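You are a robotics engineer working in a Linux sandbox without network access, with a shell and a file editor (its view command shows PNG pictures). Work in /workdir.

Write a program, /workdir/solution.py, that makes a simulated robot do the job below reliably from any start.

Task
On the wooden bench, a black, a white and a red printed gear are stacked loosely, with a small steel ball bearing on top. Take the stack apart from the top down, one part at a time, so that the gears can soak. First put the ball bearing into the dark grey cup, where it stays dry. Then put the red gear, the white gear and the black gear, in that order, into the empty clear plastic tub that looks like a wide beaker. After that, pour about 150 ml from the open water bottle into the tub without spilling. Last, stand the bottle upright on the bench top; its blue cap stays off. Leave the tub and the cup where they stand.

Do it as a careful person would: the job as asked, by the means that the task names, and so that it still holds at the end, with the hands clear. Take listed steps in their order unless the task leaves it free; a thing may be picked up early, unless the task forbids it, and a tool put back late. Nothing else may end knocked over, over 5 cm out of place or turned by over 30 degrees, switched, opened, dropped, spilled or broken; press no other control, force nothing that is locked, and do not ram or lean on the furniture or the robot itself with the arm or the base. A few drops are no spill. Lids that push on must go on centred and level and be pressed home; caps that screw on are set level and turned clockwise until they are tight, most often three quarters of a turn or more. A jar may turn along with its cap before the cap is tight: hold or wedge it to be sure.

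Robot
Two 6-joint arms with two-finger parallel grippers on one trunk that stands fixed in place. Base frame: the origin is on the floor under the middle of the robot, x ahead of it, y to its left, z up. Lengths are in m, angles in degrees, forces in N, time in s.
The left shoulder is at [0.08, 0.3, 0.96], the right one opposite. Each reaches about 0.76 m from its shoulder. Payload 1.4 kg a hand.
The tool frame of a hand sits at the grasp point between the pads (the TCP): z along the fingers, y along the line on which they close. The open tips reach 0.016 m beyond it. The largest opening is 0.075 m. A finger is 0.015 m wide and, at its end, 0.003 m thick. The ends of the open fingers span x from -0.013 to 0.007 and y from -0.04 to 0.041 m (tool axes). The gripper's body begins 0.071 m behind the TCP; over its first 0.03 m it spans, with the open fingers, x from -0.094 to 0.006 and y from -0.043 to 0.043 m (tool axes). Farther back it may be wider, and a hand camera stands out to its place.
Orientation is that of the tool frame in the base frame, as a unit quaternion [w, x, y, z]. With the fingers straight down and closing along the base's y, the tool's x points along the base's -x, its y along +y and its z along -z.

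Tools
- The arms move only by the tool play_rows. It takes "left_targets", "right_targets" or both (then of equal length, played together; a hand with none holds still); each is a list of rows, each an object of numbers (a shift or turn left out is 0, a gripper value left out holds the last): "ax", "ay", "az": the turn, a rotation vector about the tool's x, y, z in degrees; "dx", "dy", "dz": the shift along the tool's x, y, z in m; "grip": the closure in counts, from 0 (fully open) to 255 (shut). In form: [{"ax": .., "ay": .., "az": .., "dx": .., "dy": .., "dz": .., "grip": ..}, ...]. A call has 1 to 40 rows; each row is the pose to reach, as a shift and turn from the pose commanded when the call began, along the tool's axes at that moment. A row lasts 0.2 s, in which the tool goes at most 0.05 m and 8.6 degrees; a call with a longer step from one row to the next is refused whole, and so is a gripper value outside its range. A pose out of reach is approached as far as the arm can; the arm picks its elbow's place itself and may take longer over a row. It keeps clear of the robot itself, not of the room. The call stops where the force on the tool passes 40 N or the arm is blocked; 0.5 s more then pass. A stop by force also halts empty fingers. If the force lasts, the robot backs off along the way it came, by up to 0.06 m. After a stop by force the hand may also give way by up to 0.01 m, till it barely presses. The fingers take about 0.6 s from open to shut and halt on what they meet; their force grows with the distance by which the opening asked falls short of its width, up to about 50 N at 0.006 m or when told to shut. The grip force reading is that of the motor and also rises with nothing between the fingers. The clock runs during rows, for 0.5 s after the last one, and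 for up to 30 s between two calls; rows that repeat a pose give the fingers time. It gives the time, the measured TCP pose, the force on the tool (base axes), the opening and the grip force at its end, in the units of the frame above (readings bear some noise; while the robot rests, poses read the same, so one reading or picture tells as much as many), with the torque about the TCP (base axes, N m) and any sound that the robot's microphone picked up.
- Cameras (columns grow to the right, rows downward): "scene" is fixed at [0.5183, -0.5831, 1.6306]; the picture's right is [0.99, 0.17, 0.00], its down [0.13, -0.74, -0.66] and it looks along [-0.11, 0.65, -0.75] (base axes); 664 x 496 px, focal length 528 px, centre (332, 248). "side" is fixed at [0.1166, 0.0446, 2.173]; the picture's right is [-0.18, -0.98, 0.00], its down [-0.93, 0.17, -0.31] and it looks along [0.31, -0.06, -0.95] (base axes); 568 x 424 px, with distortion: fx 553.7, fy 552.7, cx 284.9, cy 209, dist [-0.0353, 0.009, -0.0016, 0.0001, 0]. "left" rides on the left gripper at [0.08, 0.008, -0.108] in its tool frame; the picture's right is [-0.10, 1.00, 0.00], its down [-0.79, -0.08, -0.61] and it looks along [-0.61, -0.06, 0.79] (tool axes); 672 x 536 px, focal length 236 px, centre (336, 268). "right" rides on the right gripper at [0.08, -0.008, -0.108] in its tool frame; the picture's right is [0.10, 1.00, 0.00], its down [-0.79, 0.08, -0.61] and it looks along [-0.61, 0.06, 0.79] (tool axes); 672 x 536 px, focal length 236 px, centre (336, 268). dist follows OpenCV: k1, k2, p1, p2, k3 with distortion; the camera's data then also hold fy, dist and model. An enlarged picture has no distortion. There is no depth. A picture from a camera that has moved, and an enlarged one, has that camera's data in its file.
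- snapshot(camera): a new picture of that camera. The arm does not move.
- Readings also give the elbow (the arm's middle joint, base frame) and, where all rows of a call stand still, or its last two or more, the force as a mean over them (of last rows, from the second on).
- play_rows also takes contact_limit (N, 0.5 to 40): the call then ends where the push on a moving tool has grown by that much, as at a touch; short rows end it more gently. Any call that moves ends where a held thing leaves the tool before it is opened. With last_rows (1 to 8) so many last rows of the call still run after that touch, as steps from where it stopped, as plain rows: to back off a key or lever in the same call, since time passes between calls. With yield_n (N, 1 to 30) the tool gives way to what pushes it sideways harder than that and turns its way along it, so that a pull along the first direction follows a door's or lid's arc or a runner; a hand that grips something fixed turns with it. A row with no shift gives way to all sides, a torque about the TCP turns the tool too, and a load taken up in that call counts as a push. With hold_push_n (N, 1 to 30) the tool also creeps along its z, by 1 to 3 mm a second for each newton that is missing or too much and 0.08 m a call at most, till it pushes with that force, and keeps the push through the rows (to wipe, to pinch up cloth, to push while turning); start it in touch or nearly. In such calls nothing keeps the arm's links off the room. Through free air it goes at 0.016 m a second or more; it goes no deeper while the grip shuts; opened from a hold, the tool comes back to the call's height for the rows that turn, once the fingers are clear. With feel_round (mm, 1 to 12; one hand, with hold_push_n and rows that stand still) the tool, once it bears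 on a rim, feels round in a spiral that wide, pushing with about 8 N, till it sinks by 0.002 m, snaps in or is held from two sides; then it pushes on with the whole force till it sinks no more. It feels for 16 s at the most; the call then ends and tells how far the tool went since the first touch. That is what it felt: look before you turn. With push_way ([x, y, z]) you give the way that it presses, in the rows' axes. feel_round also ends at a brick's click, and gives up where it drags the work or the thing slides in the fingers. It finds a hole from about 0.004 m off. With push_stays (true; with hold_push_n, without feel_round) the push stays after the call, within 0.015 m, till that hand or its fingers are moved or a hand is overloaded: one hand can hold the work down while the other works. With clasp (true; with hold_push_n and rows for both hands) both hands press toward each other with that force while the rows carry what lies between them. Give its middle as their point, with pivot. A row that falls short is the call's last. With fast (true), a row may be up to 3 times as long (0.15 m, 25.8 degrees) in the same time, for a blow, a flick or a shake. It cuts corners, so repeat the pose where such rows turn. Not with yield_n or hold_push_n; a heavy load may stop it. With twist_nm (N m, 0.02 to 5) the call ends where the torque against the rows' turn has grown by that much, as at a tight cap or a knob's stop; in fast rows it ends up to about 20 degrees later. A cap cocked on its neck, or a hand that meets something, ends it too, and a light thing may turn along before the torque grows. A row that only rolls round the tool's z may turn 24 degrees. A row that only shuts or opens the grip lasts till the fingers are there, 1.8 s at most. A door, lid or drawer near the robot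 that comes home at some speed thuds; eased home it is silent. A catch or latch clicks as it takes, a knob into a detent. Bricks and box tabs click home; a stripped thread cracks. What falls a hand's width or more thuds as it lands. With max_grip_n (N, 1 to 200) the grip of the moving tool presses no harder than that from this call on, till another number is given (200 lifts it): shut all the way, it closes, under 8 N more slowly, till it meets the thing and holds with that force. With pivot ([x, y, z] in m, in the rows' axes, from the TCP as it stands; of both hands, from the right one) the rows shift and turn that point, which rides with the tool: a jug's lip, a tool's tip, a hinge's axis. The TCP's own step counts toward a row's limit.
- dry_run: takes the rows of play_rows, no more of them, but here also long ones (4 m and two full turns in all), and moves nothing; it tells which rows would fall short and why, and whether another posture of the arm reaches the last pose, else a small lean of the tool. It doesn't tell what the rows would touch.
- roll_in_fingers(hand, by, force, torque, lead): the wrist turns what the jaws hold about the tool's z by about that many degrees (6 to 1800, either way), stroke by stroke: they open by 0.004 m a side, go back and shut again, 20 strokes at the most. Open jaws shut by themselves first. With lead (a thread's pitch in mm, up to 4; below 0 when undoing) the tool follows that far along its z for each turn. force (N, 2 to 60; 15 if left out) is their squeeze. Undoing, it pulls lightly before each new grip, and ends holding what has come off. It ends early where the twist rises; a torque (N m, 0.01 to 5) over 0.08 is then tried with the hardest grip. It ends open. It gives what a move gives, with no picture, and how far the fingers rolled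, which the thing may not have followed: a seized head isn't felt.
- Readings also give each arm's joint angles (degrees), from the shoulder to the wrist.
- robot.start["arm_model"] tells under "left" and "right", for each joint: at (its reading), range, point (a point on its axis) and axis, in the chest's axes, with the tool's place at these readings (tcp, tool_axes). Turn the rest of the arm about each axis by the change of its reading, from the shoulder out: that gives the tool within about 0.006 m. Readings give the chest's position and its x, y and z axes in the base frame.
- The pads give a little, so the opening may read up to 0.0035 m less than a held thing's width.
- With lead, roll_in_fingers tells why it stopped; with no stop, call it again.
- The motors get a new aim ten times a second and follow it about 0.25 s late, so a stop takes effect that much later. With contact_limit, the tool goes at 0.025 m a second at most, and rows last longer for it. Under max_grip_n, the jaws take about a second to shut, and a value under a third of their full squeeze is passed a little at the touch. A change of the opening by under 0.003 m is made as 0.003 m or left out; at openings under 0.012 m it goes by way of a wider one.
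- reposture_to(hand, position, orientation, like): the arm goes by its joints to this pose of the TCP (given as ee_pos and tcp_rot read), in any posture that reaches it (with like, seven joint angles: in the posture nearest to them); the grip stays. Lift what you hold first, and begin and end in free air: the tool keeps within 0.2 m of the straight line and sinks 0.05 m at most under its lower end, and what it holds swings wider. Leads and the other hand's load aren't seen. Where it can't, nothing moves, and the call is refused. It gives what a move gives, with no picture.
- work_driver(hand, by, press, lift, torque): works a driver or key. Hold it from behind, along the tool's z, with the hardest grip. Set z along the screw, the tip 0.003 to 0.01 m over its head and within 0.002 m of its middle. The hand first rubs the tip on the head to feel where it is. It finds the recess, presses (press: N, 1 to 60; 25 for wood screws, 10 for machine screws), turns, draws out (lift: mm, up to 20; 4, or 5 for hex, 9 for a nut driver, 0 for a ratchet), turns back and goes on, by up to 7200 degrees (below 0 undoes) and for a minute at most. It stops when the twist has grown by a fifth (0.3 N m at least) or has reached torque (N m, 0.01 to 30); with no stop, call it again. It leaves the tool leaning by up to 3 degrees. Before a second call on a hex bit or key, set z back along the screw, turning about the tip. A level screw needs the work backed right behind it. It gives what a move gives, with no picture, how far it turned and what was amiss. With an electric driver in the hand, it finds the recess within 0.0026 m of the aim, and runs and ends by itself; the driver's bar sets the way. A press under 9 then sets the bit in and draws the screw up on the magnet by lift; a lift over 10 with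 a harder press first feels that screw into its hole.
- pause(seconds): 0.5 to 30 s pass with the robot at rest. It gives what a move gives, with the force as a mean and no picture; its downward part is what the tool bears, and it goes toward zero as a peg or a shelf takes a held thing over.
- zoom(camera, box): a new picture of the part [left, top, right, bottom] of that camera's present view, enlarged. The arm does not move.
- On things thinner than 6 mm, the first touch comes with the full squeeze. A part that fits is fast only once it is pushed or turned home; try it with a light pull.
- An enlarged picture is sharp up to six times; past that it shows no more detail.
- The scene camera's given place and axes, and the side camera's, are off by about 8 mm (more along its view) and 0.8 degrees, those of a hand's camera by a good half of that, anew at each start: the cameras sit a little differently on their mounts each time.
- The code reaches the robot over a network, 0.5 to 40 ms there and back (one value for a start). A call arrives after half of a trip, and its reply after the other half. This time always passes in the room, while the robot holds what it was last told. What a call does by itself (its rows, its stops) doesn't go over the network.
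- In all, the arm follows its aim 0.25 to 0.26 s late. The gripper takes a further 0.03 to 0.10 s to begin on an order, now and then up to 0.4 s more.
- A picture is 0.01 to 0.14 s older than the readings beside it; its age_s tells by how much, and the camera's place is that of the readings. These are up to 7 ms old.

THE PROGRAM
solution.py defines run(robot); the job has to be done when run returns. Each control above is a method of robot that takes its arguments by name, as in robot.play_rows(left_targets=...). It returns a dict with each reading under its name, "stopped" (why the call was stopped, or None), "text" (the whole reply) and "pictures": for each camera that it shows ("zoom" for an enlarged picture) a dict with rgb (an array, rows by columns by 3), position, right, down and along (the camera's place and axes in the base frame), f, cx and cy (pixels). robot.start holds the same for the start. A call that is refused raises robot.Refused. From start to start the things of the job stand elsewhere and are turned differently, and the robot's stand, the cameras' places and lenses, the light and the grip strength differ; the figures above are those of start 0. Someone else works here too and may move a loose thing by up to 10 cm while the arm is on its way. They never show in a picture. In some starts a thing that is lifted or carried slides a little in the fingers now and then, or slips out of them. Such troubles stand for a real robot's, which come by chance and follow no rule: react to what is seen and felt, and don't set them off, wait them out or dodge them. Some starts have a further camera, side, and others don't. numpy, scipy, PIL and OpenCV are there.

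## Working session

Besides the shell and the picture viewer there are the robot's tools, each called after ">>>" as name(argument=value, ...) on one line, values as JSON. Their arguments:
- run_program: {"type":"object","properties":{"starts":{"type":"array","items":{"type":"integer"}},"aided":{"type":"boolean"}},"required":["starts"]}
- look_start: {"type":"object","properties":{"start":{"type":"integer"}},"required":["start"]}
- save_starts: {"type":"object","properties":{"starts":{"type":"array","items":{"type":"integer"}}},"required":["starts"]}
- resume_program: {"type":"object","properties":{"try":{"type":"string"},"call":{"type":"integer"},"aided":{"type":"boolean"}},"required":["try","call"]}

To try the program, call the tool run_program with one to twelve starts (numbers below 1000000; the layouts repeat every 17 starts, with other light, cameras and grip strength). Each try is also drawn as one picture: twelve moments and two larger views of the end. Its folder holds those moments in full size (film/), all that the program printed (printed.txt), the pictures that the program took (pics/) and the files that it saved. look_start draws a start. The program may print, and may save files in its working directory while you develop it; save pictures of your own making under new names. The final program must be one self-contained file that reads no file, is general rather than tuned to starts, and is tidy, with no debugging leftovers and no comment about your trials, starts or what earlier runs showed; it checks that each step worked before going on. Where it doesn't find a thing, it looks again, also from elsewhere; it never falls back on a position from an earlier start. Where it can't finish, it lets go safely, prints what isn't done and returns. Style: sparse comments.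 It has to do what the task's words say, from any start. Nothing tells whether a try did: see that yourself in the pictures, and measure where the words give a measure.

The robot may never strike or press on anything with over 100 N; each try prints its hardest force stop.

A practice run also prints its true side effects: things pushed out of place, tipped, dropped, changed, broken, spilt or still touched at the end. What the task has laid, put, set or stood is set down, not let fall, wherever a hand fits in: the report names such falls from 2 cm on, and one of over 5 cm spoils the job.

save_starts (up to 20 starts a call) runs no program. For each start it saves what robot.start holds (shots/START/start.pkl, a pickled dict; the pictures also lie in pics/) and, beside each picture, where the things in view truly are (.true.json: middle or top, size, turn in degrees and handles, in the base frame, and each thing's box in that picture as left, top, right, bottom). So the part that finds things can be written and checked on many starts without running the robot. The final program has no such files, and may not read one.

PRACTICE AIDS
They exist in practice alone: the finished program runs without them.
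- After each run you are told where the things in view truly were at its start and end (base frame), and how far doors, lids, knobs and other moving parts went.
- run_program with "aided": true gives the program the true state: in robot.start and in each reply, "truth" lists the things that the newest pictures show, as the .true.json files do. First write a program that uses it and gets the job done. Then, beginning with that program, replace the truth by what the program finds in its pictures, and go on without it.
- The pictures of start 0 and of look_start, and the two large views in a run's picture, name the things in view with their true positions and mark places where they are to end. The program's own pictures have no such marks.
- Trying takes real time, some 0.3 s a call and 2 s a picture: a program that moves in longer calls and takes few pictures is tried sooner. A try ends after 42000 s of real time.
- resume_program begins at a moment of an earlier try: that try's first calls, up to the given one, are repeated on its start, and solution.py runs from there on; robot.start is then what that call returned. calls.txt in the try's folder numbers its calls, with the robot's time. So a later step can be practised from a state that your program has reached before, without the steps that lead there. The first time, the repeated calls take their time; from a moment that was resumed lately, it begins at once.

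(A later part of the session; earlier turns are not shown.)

```bash
cd /workdir/dev; cat mk.sh; cat k.py v0.py s.py
```

```text
#!/bin/sh
# mk.sh [extra dev files...]  -> solution.py
cd /workdir/dev; cat k.py v0.py s.py a.py pl.py j2.py po.py j3.py "$@" > ../solution.py; python3 -m py_compile ../solution.py
"""Take the gear stack apart, put the gears to soak and pour 150 ml of water on them."""
from collections import namedtuple

import cv2
import numpy as np
from scipy import ndimage
from scipy.optimize import least_squares
from scipy.spatial.transform import Rotation

BENCH = 0.85
UP = np.array([0.0, 0.0, 1.0])
OPEN = 0.075


# ---------------------------------------------------------------- geometry

def turn(axis, degrees):
    """Rotation matrices about the x, y or z axis."""
    a = np.radians(np.asarray(degrees, float))
    i, j = (axis + 1) % 3, (axis + 2) % 3
    m = np.zeros(a.shape + (3, 3))
    m[..., axis, axis] = 1
    m[..., i, i] = m[..., j, j] = np.cos(a)
    m[..., j, i], m[..., i, j] = np.sin(a), -np.sin(a)
    return m


def rotation(vector):
    return Rotation.from_rotvec(vector, degrees=True).as_matrix()


def rotvec(matrix):
    return Rotation.from_matrix(matrix).as_rotvec(degrees=True)


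def facing(heading, tilt):
    """Tool axes with a level closing line and the fingers leaning forward from straight down."""
    return turn(2, heading) @ turn(1, 180 - np.asarray(tilt, float))


def norm(v):
    return np.linalg.norm(v, axis=-1)


def unit(v):
    return v / np.maximum(norm(v), 1e-12)[..., None]


def bearing_of(v):
    return np.degrees(np.arctan2(v[..., 1], v[..., 0]))


def choices(*ranges):
    return [a.ravel() for a in np.meshgrid(*ranges, indexing="ij")]


def place(p, R, points):
    """Tool-frame points in the base frame, for one pose or many."""
    return p[..., None, :] + points @ np.swapaxes(R, -1, -2)


# ---------------------------------------------------------------- the arm's body

UPPER, FORE, FORE_BEND, WRIST = 0.264, 0.2522, 13.76, 0.074
WRIST_TO_TCP = np.array([0.044, 0.0, 0.1663])
LOW = np.array([-140.0, -84, 30, -85, -84, -114])
HIGH = np.array([140.0, 114, 170, 85, 84, 114])
TIP = np.array([0.0, 0.0, 0.016])

FINGER_EDGE = np.array(
    [(6, z) for z in (16, 8, 0, *range(-6, -40, -3), -45, -55, -66)] + list(np.linspace((-6, 16), (-51, -36), 18))
    + [(-62, -43), (-78, -49), (-95, -52), (-95, -68), (-20, -30), (-20, -55), (-50, -60)]) / 1000
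PALM = np.array(
    [(x, y, -76, 14) for x in (-84, -58, -30, -4) for y in (-34, 0, 34)]
    + [(-44, 0, z, 32) for z in (-105, -130, -155, -180)] + [(-83, 0, -97, 20)]
    + [(x, 0, -116, 12) for x in (0, 17, 34, 51, 68)] + [(87, 0, -116, 26)]) / 1000


def finger_points(opening):
    x, z = FINGER_EDGE.T
    thick = np.interp(z, [-0.055, -0.014, 0.016], [0.025, 0.0075, 0.003])
    return np.concatenate([np.c_[x, s * (opening / 2 + t), z] for s in (-1, 1) for t in (0 * thick, thick)])


def shoulder(side):
    return np.array([0.06, 0.3 if side == "left" else -0.3, 0.96])


def joints_for(side, p, R):
    """Joint angles for tool poses, and how far (degrees) they stay inside their ranges."""
    w = p - R @ WRIST_TO_TCP - shoulder(side)
    a1 = bearing_of(w)
    m = turn(2, -a1) @ R
    a5 = -np.degrees(np.arcsin(np.clip(m[..., 1, 2], -1, 1)))
    a6 = np.degrees(np.arctan2(m[..., 1, 0], m[..., 1, 1]))
    pitch = (np.degrees(np.arctan2(m[..., 0, 2], m[..., 2, 2])) + 60) % 360 - 60
    x = norm(w[..., :2]) - 0.02 - WRIST * np.sin(np.radians(pitch))
    z = w[..., 2] - WRIST * np.cos(np.radians(pitch))
    c = (x * x + z * z - UPPER ** 2 - FORE ** 2) / (2 * UPPER * FORE)
    bend = np.arccos(np.clip(c, -1, 1))
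    a2 = np.degrees(np.arctan2(x, z) - np.arctan2(FORE * np.sin(bend), UPPER + FORE * np.cos(bend)))
    a3 = np.degrees(bend) + FORE_BEND
    q = np.stack([a1, a2, a3, pitch - a2 - a3, a5, a6], -1)
    return q, np.minimum(q - LOW, HIGH - q).min(-1)


def chain(side, q):
    """Elbow, wrist joint, wrist centre, wrist axes and the tool's pose at these joint angles."""
    yaw = turn(2, q[..., 0])
    elbow = shoulder(side) + 0.02 * yaw[..., 0] + UPPER * (yaw @ turn(1, q[..., 1]))[..., 2]
    joint = elbow + FORE * (yaw @ turn(1, q[..., 1] + q[..., 2] - FORE_BEND))[..., 2]
    axes = yaw @ turn(1, q[..., 1:4].sum(-1))
    centre = joint + WRIST * axes[..., 2]
    R = axes @ turn(0, q[..., 4]) @ turn(2, q[..., 5])
    return elbow, joint, centre, axes, centre + R @ WRIST_TO_TCP, R


def tool_pose(side, q):
    return chain(side, q)[4:]


def arm_balls(side, q):
    """Centres and radii of balls that cover the arm up to the fingers' roots."""
    elbow, joint, centre, axes, p, R = chain(side, q)
    links = [elbow + t * (joint - elbow) for t in (0.0, 0.3, 0.55, 0.8, 1.0)]
    links += [centre - d * axes[..., 0] for d in (0.055, 0.08)] + [(joint + centre) / 2 - 0.03 * axes[..., 0]]
    radii = np.r_[0.05, 0.045, 0.045, 0.045, 0.048, 0.038, 0.038, 0.04, PALM[:, 3]]
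    return np.concatenate([np.stack(links, -2), place(p, R, PALM[:, :3])], -2), radii


def gap_to_posts(points, radii, posts):
    """Least distance from balls to upright cylinders (x, y, radius, top)."""
    gap = np.full(points.shape[:-2], 1.0)
    for x, y, r, top in posts:
        out = np.hypot(points[..., 0] - x, points[..., 1] - y) - r
        over = points[..., 2] - top
        d = np.where((out > 0) & (over > 0), np.hypot(out, over), np.maximum(out, over))
        gap = np.minimum(gap, (d - radii).min(-1))
    return gap


def gap_to_balls(points, radii, others, other_radii):
    squares = (points ** 2).sum(-1)[..., None] + (others ** 2).sum(-1) - 2 * points @ others.T
    return (np.sqrt(np.maximum(squares, 0)) - radii[:, None] - other_radii).min((-2, -1))


def line(q0, q1, step=2.0):
    n = int(np.ceil(np.abs(q1 - q0).max() / step)) + 1
    return np.linspace(q0, q1, max(n, 2))


def route(side, q0, q1, gap, need=0.02):
    """A short joint path with room around it; gap(q) gives the room at many postures."""
    rng = np.random.default_rng(0)
    ends = gap(np.array([q0, q1]))

    def cost(a, b):
        q = line(a, b, 2.5)
        p = tool_pose(side, q)[0]
        floor = np.full(len(q), need)
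        for end, room in zip((q0, q1), ends):
            floor = np.minimum(floor, room - 0.002 + 0.15 * norm(p - tool_pose(side, end)[0]))
        room = gap(q)
        if (room < floor).any():
            return np.inf
        length = norm(np.diff(p, axis=0)) + norm(np.diff(q, axis=0)) * 0.001
        return (length * (1 + (0.05 / np.maximum(room[1:], 0.008)) ** 2)).sum() + 0.03

    best, path = cost(q0, q1), [q0, q1]
    if gap(line(q0, q1)).min() > 0.05:
        return path
    for spread in (12.0, 25.0, 40.0):
        mix = np.clip(rng.uniform(-0.3, 1.3, (400, 1)), 0, 1)
        vias = q0 + mix * (q1 - q0) + rng.normal(size=(400, 6)) * spread * [0.7, 1, 1, 1, 0.5, 0.5]
        vias = np.clip(vias, LOW, HIGH)
        vias = vias[gap(vias) > need + 0.01][:70]
        there = np.array([cost(q0, v) for v in vias])
        back = np.array([cost(v, q1) for v in vias])
        for i in np.argsort(there)[:7]:
            for j in np.argsort(back)[:7]:
                if there[i] + back[j] < best:
                    total = there[i] + cost(vias[i], vias[j]) + back[j]
                    if total < best:
                        best, path = total, [q0, vias[i], vias[j], q1]
        for v, total in zip(vias, there + back):
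            if total < best:
                best, path = total, [q0, v, q1]
        if np.isfinite(best):
            return path
    return None

# ---------------------------------------------------------------- pictures

def smooth(image, sigma):
    return cv2.GaussianBlur(image.astype(np.float32), (0, 0), sigma)


class View:
    """A picture with its camera."""

    def __init__(self, picture):
        self.rgb = picture["rgb"]
        self.eye = np.array(picture["position"], float)
        self.axes = np.array([picture["right"], picture["down"], picture["along"]], float)
        self.f, self.centre = picture["f"], np.array([picture["cx"], picture["cy"]])
        self.size = np.array(self.rgb.shape[1::-1])
        self.layers = {}

    def pixel(self, points):
        d = (points - self.eye) @ self.axes.T
        return self.centre + self.f * d[..., :2] / np.maximum(d[..., 2:], 1e-3)

    def ray(self, pixels):
        d = (pixels - self.centre) / self.f
        return unit(d @ self.axes[:2] + self.axes[2])

    def layer(self, name, blur):
        """A blurred log-colour channel. The layer haze is warm where wood shows, bare or through clear plastic."""
        key = name, round(max(blur, 0.7), 1)
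        if not self.layers:
            r, g, b = np.moveaxis(np.log(smooth(self.rgb, 0.6) + 8), 2, 0)
            self.layers = {"warm": r - b, "red": r - g, "light": g, "pale": b, "dark": -r}
        if key not in self.layers and name == "haze":
            wood = self.wood()
            image = smooth(self.layers["warm"] * wood, key[1]) / np.maximum(smooth(wood, key[1]), 1e-3)
            self.layers[key] = np.where(wood, image, np.float32("nan"))
        elif key not in self.layers:
            self.layers[key] = smooth(self.layers[name], key[1])
        return self.layers[key]

    def wood(self):
        if "wood" not in self.layers:
            warm = self.layer("warm", 1.2)
            brown = np.abs(self.layer("red", 1.2) - 0.39 * warm) < 0.09
            usual = np.percentile(np.r_[warm[brown & (warm > 0.38)], 0.6], 65)
            mask = brown & (warm > 0.47 * usual) & (warm < 1.35 * usual)
            self.layers["wood"] = ndimage.binary_erosion(mask, iterations=2, border_value=1)
        return self.layers["wood"]

    def sample(self, image, points):
        uv = (self.pixel(points) - 0.5).astype(np.float32)
        flat = uv.reshape(-1, uv.shape[-2], 2)
        return cv2.remap(image, flat, None, cv2.INTER_LINEAR, borderMode=cv2.BORDER_CONSTANT,
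                         borderValue=np.nan).reshape(uv.shape[:-1])


def ring(radius, z, start=0, end=360, n=48):
    """Points and tangents of an arc; angle 0 faces the camera."""
    a = np.radians(start + (end - start) * (np.arange(n) + 0.5) / n)
    return np.c_[radius * np.cos(a), radius * np.sin(a), z + 0 * a], np.c_[-np.sin(a), np.cos(a), 0 * a]


def flanks(eye, low, high, n=12):
    """The two outlines of a cone between (radius, z) low and high, and the angle at which they lie."""
    slope = (high[0] - low[0]) / (high[1] - low[1])
    a = np.arccos(np.clip((low[0] + slope * (eye[2] - low[1])) / eye[0], -1, 1))
    r, z = np.linspace(low, high, 2 * n + 1)[1::2].T
    points = np.concatenate([np.c_[r * np.cos(a), s * r * np.sin(a), z] for s in (1, -1)])
    tangents = np.concatenate([np.tile([slope * np.cos(a), s * slope * np.sin(a), 1], (n, 1)) for s in (1, -1)])
    return (points, tangents), np.degrees(a)


def edge(eye, curve, layer, step, across=None, rough=0.0):
    """A curve across which a layer rises by about step, outwards or along the direction across."""
    points, tangents = curve
    n = unit(np.cross(tangents, points - eye))
    out = points * [1, 1, 0] if across is None else across
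    return points, n * np.sign((n * out).sum(-1))[:, None], layer, step, rough


class Shape:
    """Edges of a round thing that stands on its origin; build(eye) lists them for a camera in its x-z plane."""

    def __init__(self, build, middle, grain, size):
        self.build, self.middle, self.grain, self.size = build, middle, grain, size

    def rate(self, view, middles, axes, width):
        """How well the edges lie on the picture's, for many poses; about 0.4 for a good fit."""
        to_eye = ((view.eye - middles)[:, None] @ axes)[:, 0]
        R = axes @ turn(2, bearing_of(to_eye))
        feet = middles - self.middle * axes[..., 2]
        eye = np.array([norm(to_eye[:, :2]).mean(), 0, to_eye[:, 2].mean() + self.middle])
        scale = view.f / norm(to_eye).mean()
        width = max(width, 1.0 / scale)
        total, count = 0, 0
        for points, n, layer, step, rough in self.build(eye):
            span = max(width, rough)
            image = view.layer(layer, 0.6 * span * scale)
            rise = (view.sample(image, place(feet, R, points + span * n))
                    - view.sample(image, place(feet, R, points - span * n))) / step
            total, count = total + np.nan_to_num(rise / (1 + np.abs(rise))).sum(-1), count + len(points)
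        return total / count


def climb(score, start, spread, widths, n=128, rounds=5):
    """Cross-entropy search from coarse to fine; score(x, width) rates many rows at once."""
    rng = np.random.default_rng(0)
    mean, cov = np.array(start, float), np.diag(np.square(spread, dtype=float))
    for width in widths:
        for _ in range(rounds):
            x = rng.multivariate_normal(mean, cov, n, method="eigh")
            x[0] = mean
            best = x[np.argsort(-score(x, width))[:n // 8]]
            d = best - mean
            mean, cov = best.mean(0), 0.6 * d.T @ d / len(d) + 0.4 * cov
        cov = 1.5 * cov
    return mean, float(score(mean[None], widths[-1])[0])


def peaks(points, scores, apart, count):
    chosen = []
    for i in np.argsort(-scores):
        if all(norm(points[i] - points[j]) > apart for j in chosen):
            chosen.append(i)
            if len(chosen) == count:
                break
    return chosen


def locate(view, shape, foot, axes=np.eye(3), reach=0.02, depth=0.01, lean=3.0, tries=3):
    """Fits a shape near a guess. Gives its foot, its axes and the fit's score."""
    middle = foot + shape.middle * axes[:, 2]
    ray = unit(middle - view.eye)
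    across = unit(np.cross(ray, view.axes[1]))
    frame = np.array([across, np.cross(ray, across), ray])
    distance = norm(middle - view.eye)

    def poses(x):
        middles = view.eye + (1 + x[:, 2:3] / distance) * (x[:, :2] @ frame[:2] + distance * ray)
        return middles, axes @ turn(0, x[:, 3]) @ turn(1, x[:, 4])

    def score(x, width):
        doubt = (x[:, 2] / depth) ** 2 + (x[:, 3] ** 2 + x[:, 4] ** 2) / lean ** 2
        return shape.rate(view, *poses(x), width) - 0.001 * doubt

    grain = max(shape.grain, distance / view.f)
    ticks = np.arange(-int(reach / grain), int(reach / grain) + 1) * grain
    deep = min(grain * distance / shape.size, depth)
    grid = np.stack(np.meshgrid(ticks, ticks, [0, -deep, deep] if deep < depth else [0], 0, 0), -1).reshape(-1, 5)
    widths = grain / np.array([1, 2, 4, 8])
    spread = [grain / 2, grain / 2, deep, lean * 0.7, lean * 0.7]
    fits = [climb(score, grid[i], spread, widths[:2], 64, 4)
            for i in peaks(grid[:, :2], score(grid, grain), 2.5 * grain, tries)]
    x, best = climb(score, max(fits, key=lambda fit: fit[1])[0], np.array(spread) / 2, widths[1:])
    middles, leaned = poses(x[None])
    return middles[0] - shape.middle * leaned[0, :, 2], leaned[0], best


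def on_level(view, shape, guess, reach, depth, lean):
    """Fits a shape that stands as high as the guess. Gives the fit's score, cut if the size is wrong, and the foot."""
    foot, axes, fit = locate(view, shape, guess, reach=reach, depth=depth, lean=lean)
    ray = foot + shape.middle * axes[:, 2] - view.eye
    found = view.eye + ray * (guess[2] + shape.middle - view.eye[2]) / ray[2] - shape.middle * UP
    return fit * np.interp(norm(found - foot), [0.055, 0.08], [1, 0.5]), found


def search(view, shape, z, count=3):
    """The likeliest feet of a shape that stands at this height anywhere on the front of the bench."""
    feet, scores = [], []
    for x, y in zip(*choices((0.36, 0.57), np.arange(-0.48, 0.4, 0.16))):
        grain = max(shape.grain, 1.2 * norm(view.eye - [x + 0.1, y + 0.08, z]) / view.f)
        tile = np.c_[(*choices(np.arange(x, x + 0.21, grain), np.arange(y, y + 0.16, grain), [z]),)]
        uv = view.pixel(tile + shape.middle * UP)
        tile = tile[((uv > 0) & (uv < view.size)).all(-1)]
        if len(tile):
            feet.append(tile)
            scores.append(shape.rate(view, tile + shape.middle * UP, np.eye(3)[None], 0.7 * grain))
    if not feet:
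        return []
    feet, scores = np.concatenate(feet), np.concatenate(scores)
    return [feet[i] for i in peaks(feet, scores, shape.size / 2, count)]


# ---------------------------------------------------------------- the things

def bearing_edges(eye):
    return [edge(eye, ring(0.0088, 0.007), "light", 1), edge(eye, ring(0.0064, 0.007, n=32), "dark", 1),
            edge(eye, ring(0.011, 0.007, 90, 270, 24), "warm", 0.5)]


def cup_edges(eye):
    sides, a = flanks(eye, (0.0315, 0), (0.035, 0.075))
    return [edge(eye, sides, "warm", 0.4), edge(eye, ring(0.035, 0.075, a, 360 - a, 36), "warm", 0.4),
            edge(eye, ring(0.0315, 0, -a, a, 24), "warm", 0.4), edge(eye, ring(0.0328, 0.075, -80, 80, 32), "light", 0.5)]


def tub_edges(eye):
    sides, a = flanks(eye, (0.0415, 0.003), (0.049, 0.075))
    return [edge(eye, ring(0.049, 0.075, n=96), "haze", 0.05), edge(eye, sides, "haze", 0.05),
            edge(eye, ring(0.0384, 0.003, n=48), "haze", 0.04)]


def bottle_edges(eye):
    sides, a = flanks(eye, (0.033, 0.038), (0.033, 0.1135), 20)
    lower, band, upper = (ring(0.033, z, 8 - a, a - 8, 24) for z in (0.038, 0.102, 0.1135))
    return [edge(eye, sides, "warm", 0.3), edge(eye, lower, "light", 0.3, UP), edge(eye, band, "warm", -0.7, UP),
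            edge(eye, upper, "warm", 0.7, UP), edge(eye, ring(0.0163, 0.1705), "warm", 0.7)]


def collar_edges(eye):
    return [edge(eye, ring(0.0163, 0, -135, 135), "warm", 0.7), edge(eye, ring(0.0135, 0.003, -120, 120, 32), "warm", -0.7)]


def neck_edges(eye):
    band, upper = (ring(0.033, z, -65, 65, 20) for z in (-0.0685, -0.057))
    return [edge(eye, ring(0.016, 0, -110, 110), "warm", 0.7), edge(eye, band, "warm", -0.7, UP), edge(eye, upper, "warm", 0.7, UP)]


def gear(radius, height, layer, step):
    def edges(eye):
        sides, a = flanks(eye, (radius - 0.0003, 0.001), (radius - 0.0003, height - 0.001))
        return [edge(eye, sides, layer, step, rough=0.0005),
                edge(eye, ring(radius - 0.002, height, a, 360 - a, 28), layer, step, rough=0.0012),
                edge(eye, ring(radius - 0.002, 0, -a, a, 28), layer, step, rough=0.0012)]
    return Shape(edges, height / 2, 0.0025, radius)


SHAPES = {"bearing": Shape(bearing_edges, 0.007, 0.0012, 0.01), "cup": Shape(cup_edges, 0.05, 0.003, 0.04),
          "tub": Shape(tub_edges, 0.05, 0.003, 0.05), "bottle": Shape(bottle_edges, 0.1, 0.004, 0.06),
          "neck": Shape(neck_edges, 0, 0.0015, 0.017), "collar": Shape(collar_edges, 0, 0.0015, 0.017),
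          "red": gear(0.022, 0.017, "red", -0.7), "white": gear(0.026, 0.017, "pale", -0.5),
          "black": gear(0.03, 0.011, "dark", -0.7)}
SURE_FIT = {"cup": 0.27, "tub": 0.16, "bottle": 0.23, "red": 0.22, "white": 0.28, "black": 0.28, "bearing": 0.26}
```

```bash
cd /workdir/dev; cat a.py pl.py po.py
```

```text
# ---------------------------------------------------------------- the arm

SLACK = np.array([0.15, 0.6, 0.3, 0.26, 0.22, 0.2])
WIGGLE = np.outer([1.6, -1.6, 1.6, -1.6, 1.2, -1.2, 0.7, -0.7, 0, 0], [0.25, 0.9, -0.55, 0.45, 0.35, 0.3])


class Trouble(Exception):
    """A step can't go on as planned."""


class Slipped(Trouble):
    """The held thing has left the fingers."""


class Lost(Trouble):
    """A thing isn't seen where it was."""


class Moved(Trouble):
    """A thing is seen some way from where it was."""


def zoom_on(robot, camera, view, point, radius):
    """An enlarged picture of the ball of this radius round a point."""
    half = np.clip(view.f * radius / norm(point - view.eye) / view.size[1], 1 / 12, 0.5) * view.size
    middle = np.clip(view.pixel(point), half, view.size - half)
    box = np.clip(np.round([middle - half, middle + half]), 0, view.size).astype(int)
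    return View(robot.zoom(camera=camera, box=box.ravel().tolist())["pictures"]["zoom"])


class Scene:
    """The fixed camera."""

    def __init__(self, robot):
        self.robot, self.camera, self.offset = robot, View(robot.start["pictures"]["scene"]), np.zeros(3)

    def look(self, point, radius):
        return zoom_on(self.robot, "scene", self.camera, point, radius)


def sweep(p0, R0, p1, R1, n=24):
    t = np.linspace(0, 1, n)[:, None]
    return p0 + t * (p1 - p0), R0 @ rotation(t * rotvec(R0.T @ R1))


class Arm:
    """One arm. Its poses are the readings, turned by the lean that its camera last found."""

    def __init__(self, robot, side):
        self.robot, self.side, self.reply = robot, side, robot.start
        self.aim = p, R = self.read()
        self.slack, self.lean, self.shift, self.offset = np.zeros(6), np.eye(3), np.zeros(3), np.zeros(3)
        self.sag, self.goal, self.home, self.way_out = np.zeros(6), np.zeros(6), None, None
        self.load = np.zeros((0, 4))
        self.camera = View(robot.start["pictures"][side])
        self.eye, self.eye_axes = (self.camera.eye - p) @ R, self.camera.axes @ R

    def read(self):
        w, x, y, z = self.reply[self.side + "_tcp_rot"]
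        return np.array(self.reply[self.side + "_ee_pos"], float), Rotation.from_quat([x, y, z, w]).as_matrix()

    def pose(self):
        p, R = self.read()
        return p, self.lean @ R

    def joints(self, p, R):
        return joints_for(self.side, p, self.lean.T @ R)

    def posture(self):
        return joints_for(self.side, *self.read())[0]

    def width(self):
        return self.reply[self.side + "_gripper_width"]

    def balls(self, q):
        """Balls that cover the arm and what it carries."""
        balls, radii = arm_balls(self.side, q)
        return np.concatenate([balls, place(*tool_pose(self.side, q), self.load[:, :3])], -2), np.r_[radii, self.load[:, 3]]

    def play(self, rows, **options):
        try:
            self.reply = self.robot.play_rows(**{self.side + "_targets": rows}, **options)
        except self.robot.Refused as refusal:
            return str(refusal)
        return self.reply["stopped"] or ("out of reach" in self.reply["text"] and "out of reach")

    def follow(self, qs, pace=1.0, gain=1.0, fine=False, **options):
        """Runs along a joint path, leading each joint by its sag, which is learnt with this gain, and by its slack.

        A fine move ends with a fading wiggle that frees the joints from their friction.
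        """
        here = self.posture()
        sag = np.clip(joints_for(self.side, *self.aim)[0] - here - SLACK * self.slack, -7, 7)
        self.sag, self.goal = self.sag + gain * (sag - self.sag), self.goal + gain * (here - self.goal)
        qs = np.r_[[self.goal], qs]
        p, R = tool_pose(self.side, qs)
        steps = np.maximum(norm(np.diff(p, axis=0)) / 0.03, norm(rotvec(np.swapaxes(R[:-1], 1, 2) @ R[1:])) / 6)
        way = np.r_[0, np.cumsum(steps + 1e-9)]
        t = np.linspace(0, 1, int(np.ceil(1.3 * way[-1] / pace)) + 1)[1:]
        aims = []
        for q in np.array([np.interp(way[-1] * (0.4 * t + 0.6 * t * t * (3 - 2 * t)), way, q) for q in qs.T]).T:
            self.slack, self.goal = np.clip(self.slack + (q - self.goal) / 0.15, -1, 1), q
            aims.append(tool_pose(self.side, q + self.sag + SLACK * self.slack))
        if fine:
            self.slack, aims = np.zeros(6), aims[:-1] + list(zip(*tool_pose(self.side, self.goal + self.sag + WIGGLE)))
        for k in range(0, len(aims), 40):
            p0, R0 = self.aim
            rows = [dict(zip(("dx", "dy", "dz", "ax", "ay", "az"), np.r_[(p - p0) @ R0, rotvec(R0.T @ R)].tolist()))
                    for p, R in aims[k:k + 40]]
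            self.aim = aims[k + len(rows) - 1]
            stopped = self.play(rows, **options)
            if stopped:
                self.aim = self.read()
                raise (Slipped if "held thing" in stopped else Trouble)(f"the {self.side} arm was stopped: {stopped}")

    def slide(self, p, R=None, pace=1.0, **options):
        """Moves in a straight line."""
        p0, R0 = self.pose()
        self.follow(self.joints(*sweep(p0, R0, p, R0 if R is None else R))[0], pace, **options)

    def settle(self, p, R, within=0.001, pace=0.5, tries=3):
        """Goes for a pose till it is read near enough, a little less strictly each time. Gives the miss."""
        for k in range(tries + 1):
            p0, R0 = self.pose()
            miss = max(norm(p - p0), norm(rotvec(R0.T @ R)) / 800)
            if k == tries or miss < within + 0.00025 * k:
                return miss
            self.slide(p, R, pace, gain=1.0 if self.slack.any() else 0.6, fine=True)

    def grip(self, opening, **options):
        self.play([{"grip": int(round(255 * (1 - np.clip(opening / OPEN, 0, 1))))}], **options)
        return self.width()

    def mounted(self, view, p, R):
        view.eye, view.axes = p + R @ (self.eye - self.shift), self.eye_axes @ R.T
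        return view

    def look(self, point, radius):
        view = zoom_on(self.robot, self.side, self.mounted(self.camera, *self.pose()), point, radius)
        R = view.axes.T @ self.eye_axes
        return self.mounted(view, view.eye - R @ self.eye, self.lean @ R)

    def find_fingers(self):
        """Finds how the camera sits on its mount from the fingers' edges."""
        p, R = self.pose()
        view = self.mounted(self.look(p + R @ [0, 0, 0.005], 0.05), np.zeros(3), np.eye(3))
        points, normals = [], []
        for s in (-1, 1):
            y = s * self.width() / 2
            for a, b, out, n in (((-0.008, y, 0.0134), (-0.0276, y, -0.012), (0, -s, 0), 16),
                                 ((0.0065, y + s * 0.0027, 0.015), (0.0065, y + s * 0.0076, -0.012), (0, s, 0), 16),
                                 ((0.0065, y + s * 0.0005, 0.016), (0.0065, y + s * 0.002, 0.016), (1, 0, 1), 5)):
                normal = unit(np.cross(np.subtract(b, a), a - view.eye))
                points += list(np.linspace(a, b, n))
                normals += n * [normal * np.sign(normal @ out)]
        points, normals = np.array(points), np.array(normals)

        def score(x, width):
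            at, blur = x[:, None] + points, 4 * width * view.f
            rise = sum(view.sample(image, at + width * normals) - view.sample(image, at - width * normals)
                       for image in (view.layer("light", blur), view.layer("warm", blur))) / 0.8
            return np.nan_to_num(rise / (1 + np.abs(rise))).mean(-1)

        grid = np.stack(np.meshgrid(*3 * [np.arange(-7, 8) * 0.002]), -1).reshape(-1, 3) - self.shift
        shift, fit = climb(score, grid[np.argmax(score(grid, 0.002))], 3 * [0.001], (0.001, 0.0005, 0.00025))
        if fit > 0.2:
            self.shift = self.shift + shift

    def measure(self, shape, guess, reach, depth=0.012, lean=2.0, trust=(0.6, 0.6), least=0.17):
        """Locates an upright thing and learns from its axis how the hand leans, in roll and in pitch."""
        view = self.look(guess + shape.middle * UP, 1.4 * shape.size + reach)
        foot, axes, fit = locate(view, shape, guess, reach=reach, depth=depth, lean=lean)
        middle = foot + shape.middle * axes[:, 2]
        if fit < least or norm(middle - shape.middle * UP - guess) > 1.5 * reach + depth:
            return None
        p, error = self.read()[0], np.degrees(np.cross(axes[:, 2], UP))
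        pitch = (error @ view.axes[0]) * view.axes[0]
        fix = rotation(trust[0] * (error - pitch) + trust[1] * pitch)
        self.lean = fix @ self.lean
        return p + fix @ (middle - p) - shape.middle * UP


# ---------------------------------------------------------------- planning

SIZES = {"cup": [(0.036, 0.075)], "tub": [(0.05, 0.075)], "bottle": [(0.033, 0.145), (0.019, 0.188)],
         "black": [(0.03, 0.014)], "white": [(0.026, 0.02)], "red": [(0.022, 0.02)], "bearing": [(0.011, 0.007)]}
BOTTLE_BALLS = np.array([(0, 0, 0.02, 0.036), (0, 0, 0.055, 0.034), (0, 0, 0.09, 0.034), (0, 0, 0.12, 0.034),
                         (0, 0, 0.15, 0.024), (0, 0, 0.176, 0.018)])
BOTTLE_OUTLINE = np.array([(0.033, z) for z in np.linspace(0, 0.125, 14)]
                          + list(np.linspace((0.0305, 0.134), (0.0135, 0.168), 8)) + [(0.017, 0.17), (0.0135, 0.188)])
PARTS = ("black", "white", "red", "bearing")
LEVEL = {"white": 0.014, "red": 0.034, "bearing": 0.054}
GRIP_HEIGHT = {"black": 0.001, "white": 0.0075, "red": 0.0075, "bearing": -0.0015}
GAPE = {"black": OPEN, "white": OPEN, "red": 0.068, "bearing": 0.034}
INSIDE = {"cup": (0.029, 0.0328), "tub": (0.0384, 0.0465)}
CORNER = np.array([0.006, 0.0, 0.016])
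LIP, NECK = np.array([0.0135, 0.0, 0.188]), np.array([0.0, 0.0, 0.1705])


def over(foot, part, R, up):
    """Where the TCP is when the fingers' lowest corner is this far above its grip on a part."""
    return foot + (GRIP_HEIGHT[part] + up) * UP - R @ CORNER - 0.3 * up * R[..., 2] * [1, 1, 0]


def beside(foot, R, back):
    """Where the TCP is when it is this far short of its grip on the bottle."""
    return foot + (0.09 + 0.18 * back) * UP + (0.005 - back) * unit(R[..., 2] * [1, 1, 0])


def inner_radius(vessel, height):
    return np.interp(height, [0.003, 0.075], INSIDE[vessel])


def deepest(vessel, points):
    """The lowest height of an origin at which its points (many sets of them) clear a vessel's wall."""
    low, high = INSIDE[vessel]
    out = norm(points[..., :2]) + (0.002 if vessel == "cup" else 0)
    lowest = np.where(out > high, 0.076, np.interp(out, [low, high], [0.0, 0.075]))
    return (lowest - points[..., 2]).max(-1)


def pour_path(tub, gap, way, spin, hold, tips):
    """Tool poses that tip the bottle, held at the pose hold in its own axes, towards the bearing way.

    The stream runs near the wall at the bearing gap; as the first spurt tends away from the robot, it keeps farther
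    from that wall. The lip comes as low as the bottle and the hand clear the rim.
    """
    side = (gap - np.asarray(way) + 180) % 360 - 180
    lip = [0.022, 0.028, 0] * turn(2, side + np.clip(90 * np.sign(side) - side, -45, 45))[..., :, 0] - [0.006, 0, 0]
    lip = (lip - 0.005 * turn(2, -np.asarray(way))[..., :, 0])[..., None, :]
    tips, way, spin = np.asarray(tips, float), turn(2, way)[..., None, :, :], turn(2, spin)[..., None, :, :]
    R, hand = turn(1, tips), np.r_[finger_points(0.063), PALM[:12, :3] + [-0.01, 0, 0.01]]
    hand = place(np.zeros(3), R @ spin, place(*hold, hand))
    bottle = place(np.zeros(3), R, np.insert(BOTTLE_OUTLINE, 1, 0, axis=1))
    feet = lip - np.outer(np.interp(tips, [0, 20, 55, 75], [0.07, 0.04, 0.012, 0]), [1, 0, 0]) - R @ LIP
    rim = 0.082 + np.interp(tips, [45, 74], [0.025, 0])[:, None]
    lift = np.interp(tips, [0, 40, 70], [0.11, 0.055, 0.034]) - (feet[..., None, :] + bottle)[..., 2].min(-1)
    for points in (feet[..., None, :] + bottle, feet[..., None, :] + hand):
        lift = np.maximum(lift, (rim - np.maximum(norm(points[..., :2]) - 0.053, 0) - points[..., 2]).max(-1))
    feet, R = tub + (way @ (feet + lift[..., None] * UP)[..., None])[..., 0], way @ R @ spin
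    return feet + R @ hold[0], R @ hold[1]


# ---------------------------------------------------------------- pouring

WANTED, ENOUGH, ML_PER_DEGREE, LAST_TIP = 150, 130, 17, 106
LEVELS = np.arange(0.016, 0.0581, 0.0005)
Look = namedtuple("Look", "wall inside fit")


def volume(level):
    """The water (ml) that stands this high round the three gears."""
    return np.interp(level, [0.003, 0.023, 0.04, 0.06], [0, 76, 133, 240])


def water_line(now, before):
    """The height and the strength of the clearest line that is new on the tub's wall."""
    rise = np.minimum(now.wall, now.wall - before.wall)
    strength = (rise / (1 + np.abs(rise))).mean(1)
    return LEVELS[3:-3][np.argmax(strength)], strength.max() - np.median(strength)


def changed(now, before):
    return np.mean(np.abs(now.inside - before.inside) > 0.08)


class Pour:
    """Tips the bottle over the tub while the other hand's camera watches."""

    def __init__(self, arm, watcher, tub, gap, way, spin, hold, poured):
        self.arm, self.watcher, self.tub, self.gap = arm, watcher, tub, gap
        self.way, self.spin, self.hold, self.poured = way, spin, hold, poured
        self.tip, self.seen = 0.0, None

    def poses(self, tips):
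        return pour_path(self.tub, self.gap, self.way, self.spin, self.hold, tips)

    def rate_views(self, p, R):
        """Scores poses of the watching hand by their distance from the pouring arm and by their sight of the neck."""
        poses = self.poses([0, 30, 60, 90])
        balls, radii = self.arm.balls(self.arm.joints(*poses)[0])
        mine = arm_balls(self.watcher.side, self.watcher.joints(p, R)[0])
        room = gap_to_balls(*mine, balls.reshape(-1, 3), np.tile(radii, 4))
        tcp, tool = poses[0][2], poses[1][2]
        neck = tcp + tool @ self.hold[1].T @ (NECK - self.hold[0])
        sight = neck + np.linspace(0.02, 0.08, 4)[:, None] * unit(p + R @ self.watcher.eye - neck)[:, None]
        clear = gap_to_balls(sight, np.zeros(4), place(tcp, tool, PALM[:, :3]), PALM[:, 3])
        return 3 * np.minimum(room, 0.085) + np.minimum(clear, 0.016)

    def tip_to(self, tip, pace, gain=1.0):
        p, R = self.poses(np.linspace(self.tip, tip, int(abs(tip - self.tip) / 2) + 2)[1:])
        self.tip = tip
        self.arm.follow(self.arm.joints(p, R)[0], pace, gain)

    def aim(self):
        """Tips the bottle part way and corrects its pose till its neck is seen where it belongs over the tub."""
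        seen = False
        for tip, reach, trust in ((42, 0.05, 0.8), (53, 0.02, 0.6), (66, 0.012, 0.0)):
            self.tip_to(tip, 0.5)
            reach = reach if seen or not trust else 0.05
            p, tool = self.arm.pose()
            R = tool @ self.hold[1].T
            neck = self.seen + p + R @ (NECK - self.hold[0]) - self.tub
            view = self.watcher.look(neck - 0.02 * R[:, 2], 0.05 + reach)
            found, axes, fit = locate(view, SHAPES["neck" if trust else "collar"], neck, R, reach, 0.008, 1 + 5 * trust)
            if fit > 0.14:
                ray, sure = unit(found - view.eye), np.interp(fit, [0.15, 0.3], [0.2, 0.5])
                found = view.eye + ray * (sure * norm(found - view.eye) + (1 - sure) * norm(neck - view.eye))
                R = rotation(trust * np.degrees(np.cross(R[:, 2], axes[:, 2]))) @ R
                self.hold = self.hold[0], R.T @ tool
                self.tub, seen = p + R @ (NECK - self.hold[0]) - (found - self.seen), True
        if not seen:
            raise Lost("the bottle's neck isn't seen over the tub")
        self.tip_to(72, 0.5)

    def look(self):
        """How the colour of the tub's far wall changes with height, the fine detail of its inside, and its outline's fit."""
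        view = self.watcher.look(self.seen + 0.045 * UP, 0.085)
        R = turn(2, bearing_of(view.eye - self.seen))
        wall = np.array([ring(inner_radius("tub", z), z, 100, 260, 90)[0] for z in LEVELS])
        inside = np.array([ring(share * inner_radius("tub", z), z, n=120)[0]
                           for share, z in zip(*choices((0.5, 0.75, 1), np.arange(0.003, 0.05, 0.003)))])
        warm, light = (view.sample(view.layer(name, 1.2), place(self.seen, R, wall)) for name in ("warm", "light"))
        fine, broad = (view.sample(view.layer("light", blur), place(self.seen, R, inside)) for blur in (1.5, 6))
        inside = (fine - broad) * np.minimum(np.exp(broad - np.nanmedian(broad)), 1)
        fit = SHAPES["tub"].rate(view, self.seen[None] + SHAPES["tub"].middle * UP, np.eye(3)[None], 0.002)[0]
        return Look(np.nan_to_num((warm[6:] - warm[:-6]) * (light[6:] - light[:-6] < 0.55) / 0.15), inside, fit)

    def stream(self, onset):
        """Tips on till enough has run out, going by the tip since the first splash and by the rising water line."""
        looks = 2 * [self.look()]
        while self.poured < WANTED - 4 and self.tip < LAST_TIP:
            step = 0.8 if self.poured else 1.2
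            self.tip_to(self.tip + step, 1.0, 0.25)
            looks.append(self.look())
            splashing, (level, strength) = changed(looks[-1], looks[-2]) > 0.02, water_line(looks[-1], looks[-3])
            if not self.poured and splashing:
                onset = min(onset, self.tip + 0.7)
            elif not self.poured and strength < 0.22:
                onset = LAST_TIP
            self.poured += ML_PER_DEGREE * np.clip(self.tip - onset, 0, step)
            if self.tip > onset or strength > 0.22:
                onset, error = min(onset, self.tip), volume(level + 0.005) - self.poured
                if abs(error) < np.interp(strength, [0.17, 0.3], [45, 150]):
                    self.poured += np.clip(4 * (strength - 0.07), 0, 0.6) * error

    def gauge(self, dry):
        """Reads how much is in the tub once the water has calmed."""
        lines = []
        for seconds in (2.5, 0.5, 0.6):
            self.arm.robot.pause(seconds=seconds)
            look = self.look()
            lines.append(water_line(look, dry))
        level, strength = np.median(lines, axis=0)
        if strength > 0.15:
            return volume(level)
        return self.poured if changed(look, dry) > 0.06 else 0.0

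    def fill(self):
        self.tip_to(74, 0.5, 0.25)
        dry, onset = self.look(), LAST_TIP
        if dry.fit < 0.08 and not self.poured:
            raise Lost("the tub isn't under the bottle")
        while True:
            self.stream(onset)
            top = self.tip
            self.tip_to(top - 10, 1.3, 0.25)
            self.poured = self.gauge(dry)
            if self.poured > ENOUGH:
                return
            if top >= LAST_TIP:
                raise Trouble(f"only {self.poured:.0f} ml have run out")
            self.tip_to(top - 3, 0.5, 0.25)
            onset = top - 1.3 if self.poured else LAST_TIP
```

```bash
cd /workdir/dev; cat j2.py
```

```text
PARKED = {"left": (np.array([0.28, 0.4, 1.0]), facing(10, 20)), "right": (np.array([0.28, -0.4, 1.0]), facing(-10, 20))}


class Bench:
    """Knows where the things stand, as the scene camera sees them; each arm adds its own offset."""

    def __init__(self, robot):
        self.robot, self.scene = robot, Scene(robot)
        self.arms = [Arm(robot, "left"), Arm(robot, "right")]
        self.at, self.fits, self.done, self.pile = {}, {}, {}, {}
        self.stack = self.surprise = None
        self.poured, self.setbacks, self.rng = 0.0, 0, np.random.default_rng(0)

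    def other(self, arm):
        return self.arms[arm is self.arms[0]]

    def best(self, scores):
        """The best of some choices; after setbacks, one of the next best."""
        return np.argmax(scores + 0.0015 * self.setbacks * self.rng.normal(size=len(scores)))

    # -- free space

    def posts(self, arm, skip=()):
        """The bench, the low and the tall clutter at its back, and the job's things."""
        back = 0.6 if self.stack is None else self.stack[0] + 0.13
        posts = [(0.6, 0, 5, BENCH), (back + 5, 0, 5, BENCH + 0.045), (back + 5.13, 0, 5, BENCH + 0.35)]
        posts += [(x, y, r, z + h) for name, (x, y, z) in self.at.items() if name not in skip for r, h in SIZES[name]]
        return posts + np.insert(arm.offset, 2, 0)

    def room(self, arm, q, skip=(), opening=None, within=(), loaded=True):
        """Free space round the arm at many postures. The fingers may come close to the things within."""
        other, balls = self.other(arm), arm.balls(q) if loaded else arm_balls(arm.side, q)
        fingers = place(*tool_pose(arm.side, q), finger_points(opening or arm.width()))
        return np.min([gap_to_posts(*balls, self.posts(arm, skip)),
                       gap_to_balls(*balls, *other.balls(other.posture())) - 0.06,
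                       gap_to_posts(fingers, 0, self.posts(arm, (*skip, *within))[1 if within else 0:])], 0)

    def rate_poses(self, arm, p, R, **options):
        """Scores choices of a row of poses by their free space and by the joints' reserve."""
        q, margin = arm.joints(p, R)
        room, margin = self.room(arm, q, loaded=False, **options).min(-1), margin.min(-1)
        return np.minimum(room, 0.02) + 5 * np.minimum(room - 0.008, 0) + 0.001 * np.minimum(margin, 10) - (margin < 0)

    def travel(self, arm, p, R, pace=1.0):
        q = np.clip(arm.joints(p, R)[0], LOW - 3, HIGH + 3)
        path = route(arm.side, arm.posture(), q, lambda q: self.room(arm, q), 0.025)
        if not path or norm(tool_pose(arm.side, q)[0] - p) > 0.02:
            raise Trouble(f"no way for the {arm.side} arm")
        arm.follow(np.concatenate([line(a, b, 1.0) for a, b in zip(path, path[1:])]), pace)

    def draw_back(self, arm):
        """Frees the fingers and takes them out of a tight place."""
        if arm.way_out:
            (opening, p, R), arm.way_out = arm.way_out, None
            if 0.004 < arm.width() < opening - 0.003:
                arm.grip(opening)
            arm.slide(np.r_[p[:2], max(p[2], arm.pose()[0][2])], R, 0.5)

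    def rise(self, arm):
        """Takes a hand straight up, leaning no more than it must, and back over things that aren't known yet."""
        p, R = arm.pose()
        stops = np.linspace(p, [*p[:2], BENCH + 0.22], 30)
        q, margin = arm.joints(stops[:, None], R @ turn(1, -np.arange(60)))
        arm.follow(q[np.arange(30), np.argmax(np.minimum(margin, 2), 1)], 0.5)
        p, R = PARKED[arm.side]
        arm.slide(np.r_[p[:2], BENCH + 0.22], R)

    def park(self, arm):
        self.draw_back(arm)
        (p, R), arm.lean = PARKED[arm.side], np.eye(3)
        if norm(arm.pose()[0] - p) > 0.03:
            self.travel(arm, p, R)

    def watch(self, arm, point, elevation, bearing, rate=None):
        """Brings a hand's camera to a free place from which it looks at a point, best along this bearing."""
        aside, lowered, flatter, distance = choices(np.arange(-70, 71, 10), [0, 6], [0, 4, 8, 12], [0.34, 0.38, 0.42, 0.46])
        R, point = facing(bearing + aside, 82 - elevation + flatter - lowered), point + arm.offset
        eye = point - distance[:, None] * (turn(2, bearing + aside) @ turn(1, elevation - flatter))[..., 0]
        p = eye - R @ arm.eye
        score = self.rate_poses(arm, p[:, None], R[:, None]) - 0.001 * (lowered + flatter) - 0.0003 * np.abs(aside)
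        sight = np.linspace(eye, point, 12, axis=1)[:, :-2]
        score += np.minimum(gap_to_posts(sight, 0, self.posts(arm, ("tub",))[1:]), 0.05) - 0.03 * distance
        i = self.best(score + (rate(p, R) if rate else 0))
        self.travel(arm, p[i], R[i], 0.7 if arm.home else 1.0)

    # -- finding

    def spot(self, camera, name, guess, reach):
        """Fits a thing near a guess and on its level. Gives the fit's score and the foot."""
        shape, guess = SHAPES[name], guess + camera.offset
        view = camera.look(guess + shape.middle * UP, 1.3 * shape.size + reach)
        lean = 1.0 if camera is self.scene else 3.0
        fit, foot = on_level(view, shape, guess, reach, 0.012 * lean, lean)
        return (fit if self.plausible(name, foot - camera.offset, view) else 0.0), foot - camera.offset

    def plausible(self, name, foot, view):
        """Rules out the clutter, and parts that are far from the stack or seen in or through a vessel."""
        if foot[0] > (0.77 if self.stack is None else self.stack[0] + 0.18):
            return False
        if name not in PARTS:
            return True
        if self.stack is not None and norm(foot - self.stack) > 0.33:
            return False
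        for vessel in INSIDE:
            if norm(np.cross(self.at[vessel] + 0.055 * UP - view.eye, unit(foot - view.eye))) < 0.7 * SIZES[vessel][0][0]:
                return False
        return all(norm((foot - self.at[n])[:2]) > SIZES[n][0][0] for n in self.at if n not in PARTS)

    def hunt(self, camera, name):
        """The likeliest places of a thing in all that a camera sees."""
        middle = self.at.get(name, np.array([0.55, 0, BENCH])) * [1, 1, 0] + BENCH * UP + camera.offset
        if name == "bearing":
            views = (camera.look(middle + [x, y, 0], 0.11) for x, y in zip(*choices((0, -0.15, 0.15), (0, 0.17, -0.17))))
        else:
            views = [camera.look(middle, 10)]
        z = middle[2] + (0 if name == "bearing" else LEVEL.get(name, 0))
        for view in views:
            feet = [foot - camera.offset for foot in search(view, SHAPES[name], z, 8)]
            yield from [foot for foot in feet if self.plausible(name, foot, view)][:1 if name == "bearing" else 3]

    def cameras(self, arms, point):
        """The scene camera, then the hands' cameras from where they are and from above the point."""
        yield self.scene
        for arm in arms:
            if arm.home:
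                yield arm
            for elevation, aside in ((55, 0), (40, 35)):
                self.watch(arm, point, elevation, bearing_of(point - shoulder(arm.side)) + aside)
                yield arm
            if not arm.home:
                self.park(arm)

    def find(self, name, guesses=(), arms=None):
        """Finds a thing where it is expected, else anywhere in view, else from elsewhere."""
        guesses = [self.at[name], *guesses] if name in self.at else list(guesses)
        point = guesses[0] if guesses else np.array([0.53, 0.15 if name == "cup" else -0.12, BENCH])
        sure, best = SURE_FIT[name], (0.0, None)
        good = max(sure, 0.7 * self.fits.get(name, 0.4))
        for camera in self.cameras(arms or self.arms[::1 if point[1] > 0 else -1], point):
            for places, reach in ((guesses, 0.02), (self.hunt(camera, name), 0.008)):
                for guess in places:
                    best = max(best, self.spot(camera, name, guess, reach), key=lambda found: found[0])
                    if best[0] > max(good, 0.3):
                        break
                if best[0] > good:
                    break
            if best[0] > sure:
                break
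        if best[0] < 0.75 * sure:
            raise Trouble(f"the {name} can't be found")
        self.fits[name], self.at[name] = best

    def astray(self, part, vessel, arms):
        """Tells whether a part that should be in a vessel is plainly seen outside it, and notes where."""
        for camera in self.cameras(arms, self.at[vessel]):
            for guess in self.hunt(camera, part):
                fit, foot = self.spot(camera, part, guess, 0.008)
                if fit > 0.3:
                    self.at[part] = foot
                    return True
        return False

    def survey(self):
        """Finds all that is still needed or may be in the way."""
        for name in ("cup", "tub", "bottle"):
            self.find(name)
        gears = [name for name in ("red", "white", "black") if name not in self.done]
        if gears:
            self.find(gears[0])
            top = self.at[gears[0]] * [1, 1, 0] + BENCH * UP
            self.stack = top if self.stack is None else self.stack
            for name in gears[1:]:
                beneath = top + LEVEL.get(name, 0) * UP
                if name not in self.at or norm(self.at[name] - beneath) < 0.005:
                    self.at[name] = beneath
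                else:
                    self.at[name] = max((self.spot(self.scene, name, guess, 0.01) for guess in (self.at[name], beneath)),
                                        key=lambda found: found[0])[1]
            if "bearing" not in self.done:
                self.find("bearing", [self.at["red"] + 0.02 * UP])
        for arm in self.arms:
            self.park(arm)
        if self.surprise:
            (arm, name, foot), self.surprise = self.surprise, None
            if name in self.at and norm(foot - self.at[name]) < 0.06:
                arm.offset = foot - self.at[name]

    def sight(self, arm, name, reach, **options):
        """Measures a thing with a hand's camera. A small surprise is the arm's offset, a large one a move."""
        foot = arm.measure(SHAPES[name], self.at[name] + arm.offset, reach, **options)
        if foot is None:
            raise Lost(f"the {arm.side} camera doesn't see the {name}")
        if norm(foot - self.at[name] - arm.offset) > (0.025 if arm.offset[:2].any() else 0.045):
            self.at[name], self.surprise = foot - arm.offset, (arm, name, foot)
            raise Moved(f"the {name} isn't where it was expected")
        arm.offset, self.surprise = foot - self.at[name], None
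        return foot
```

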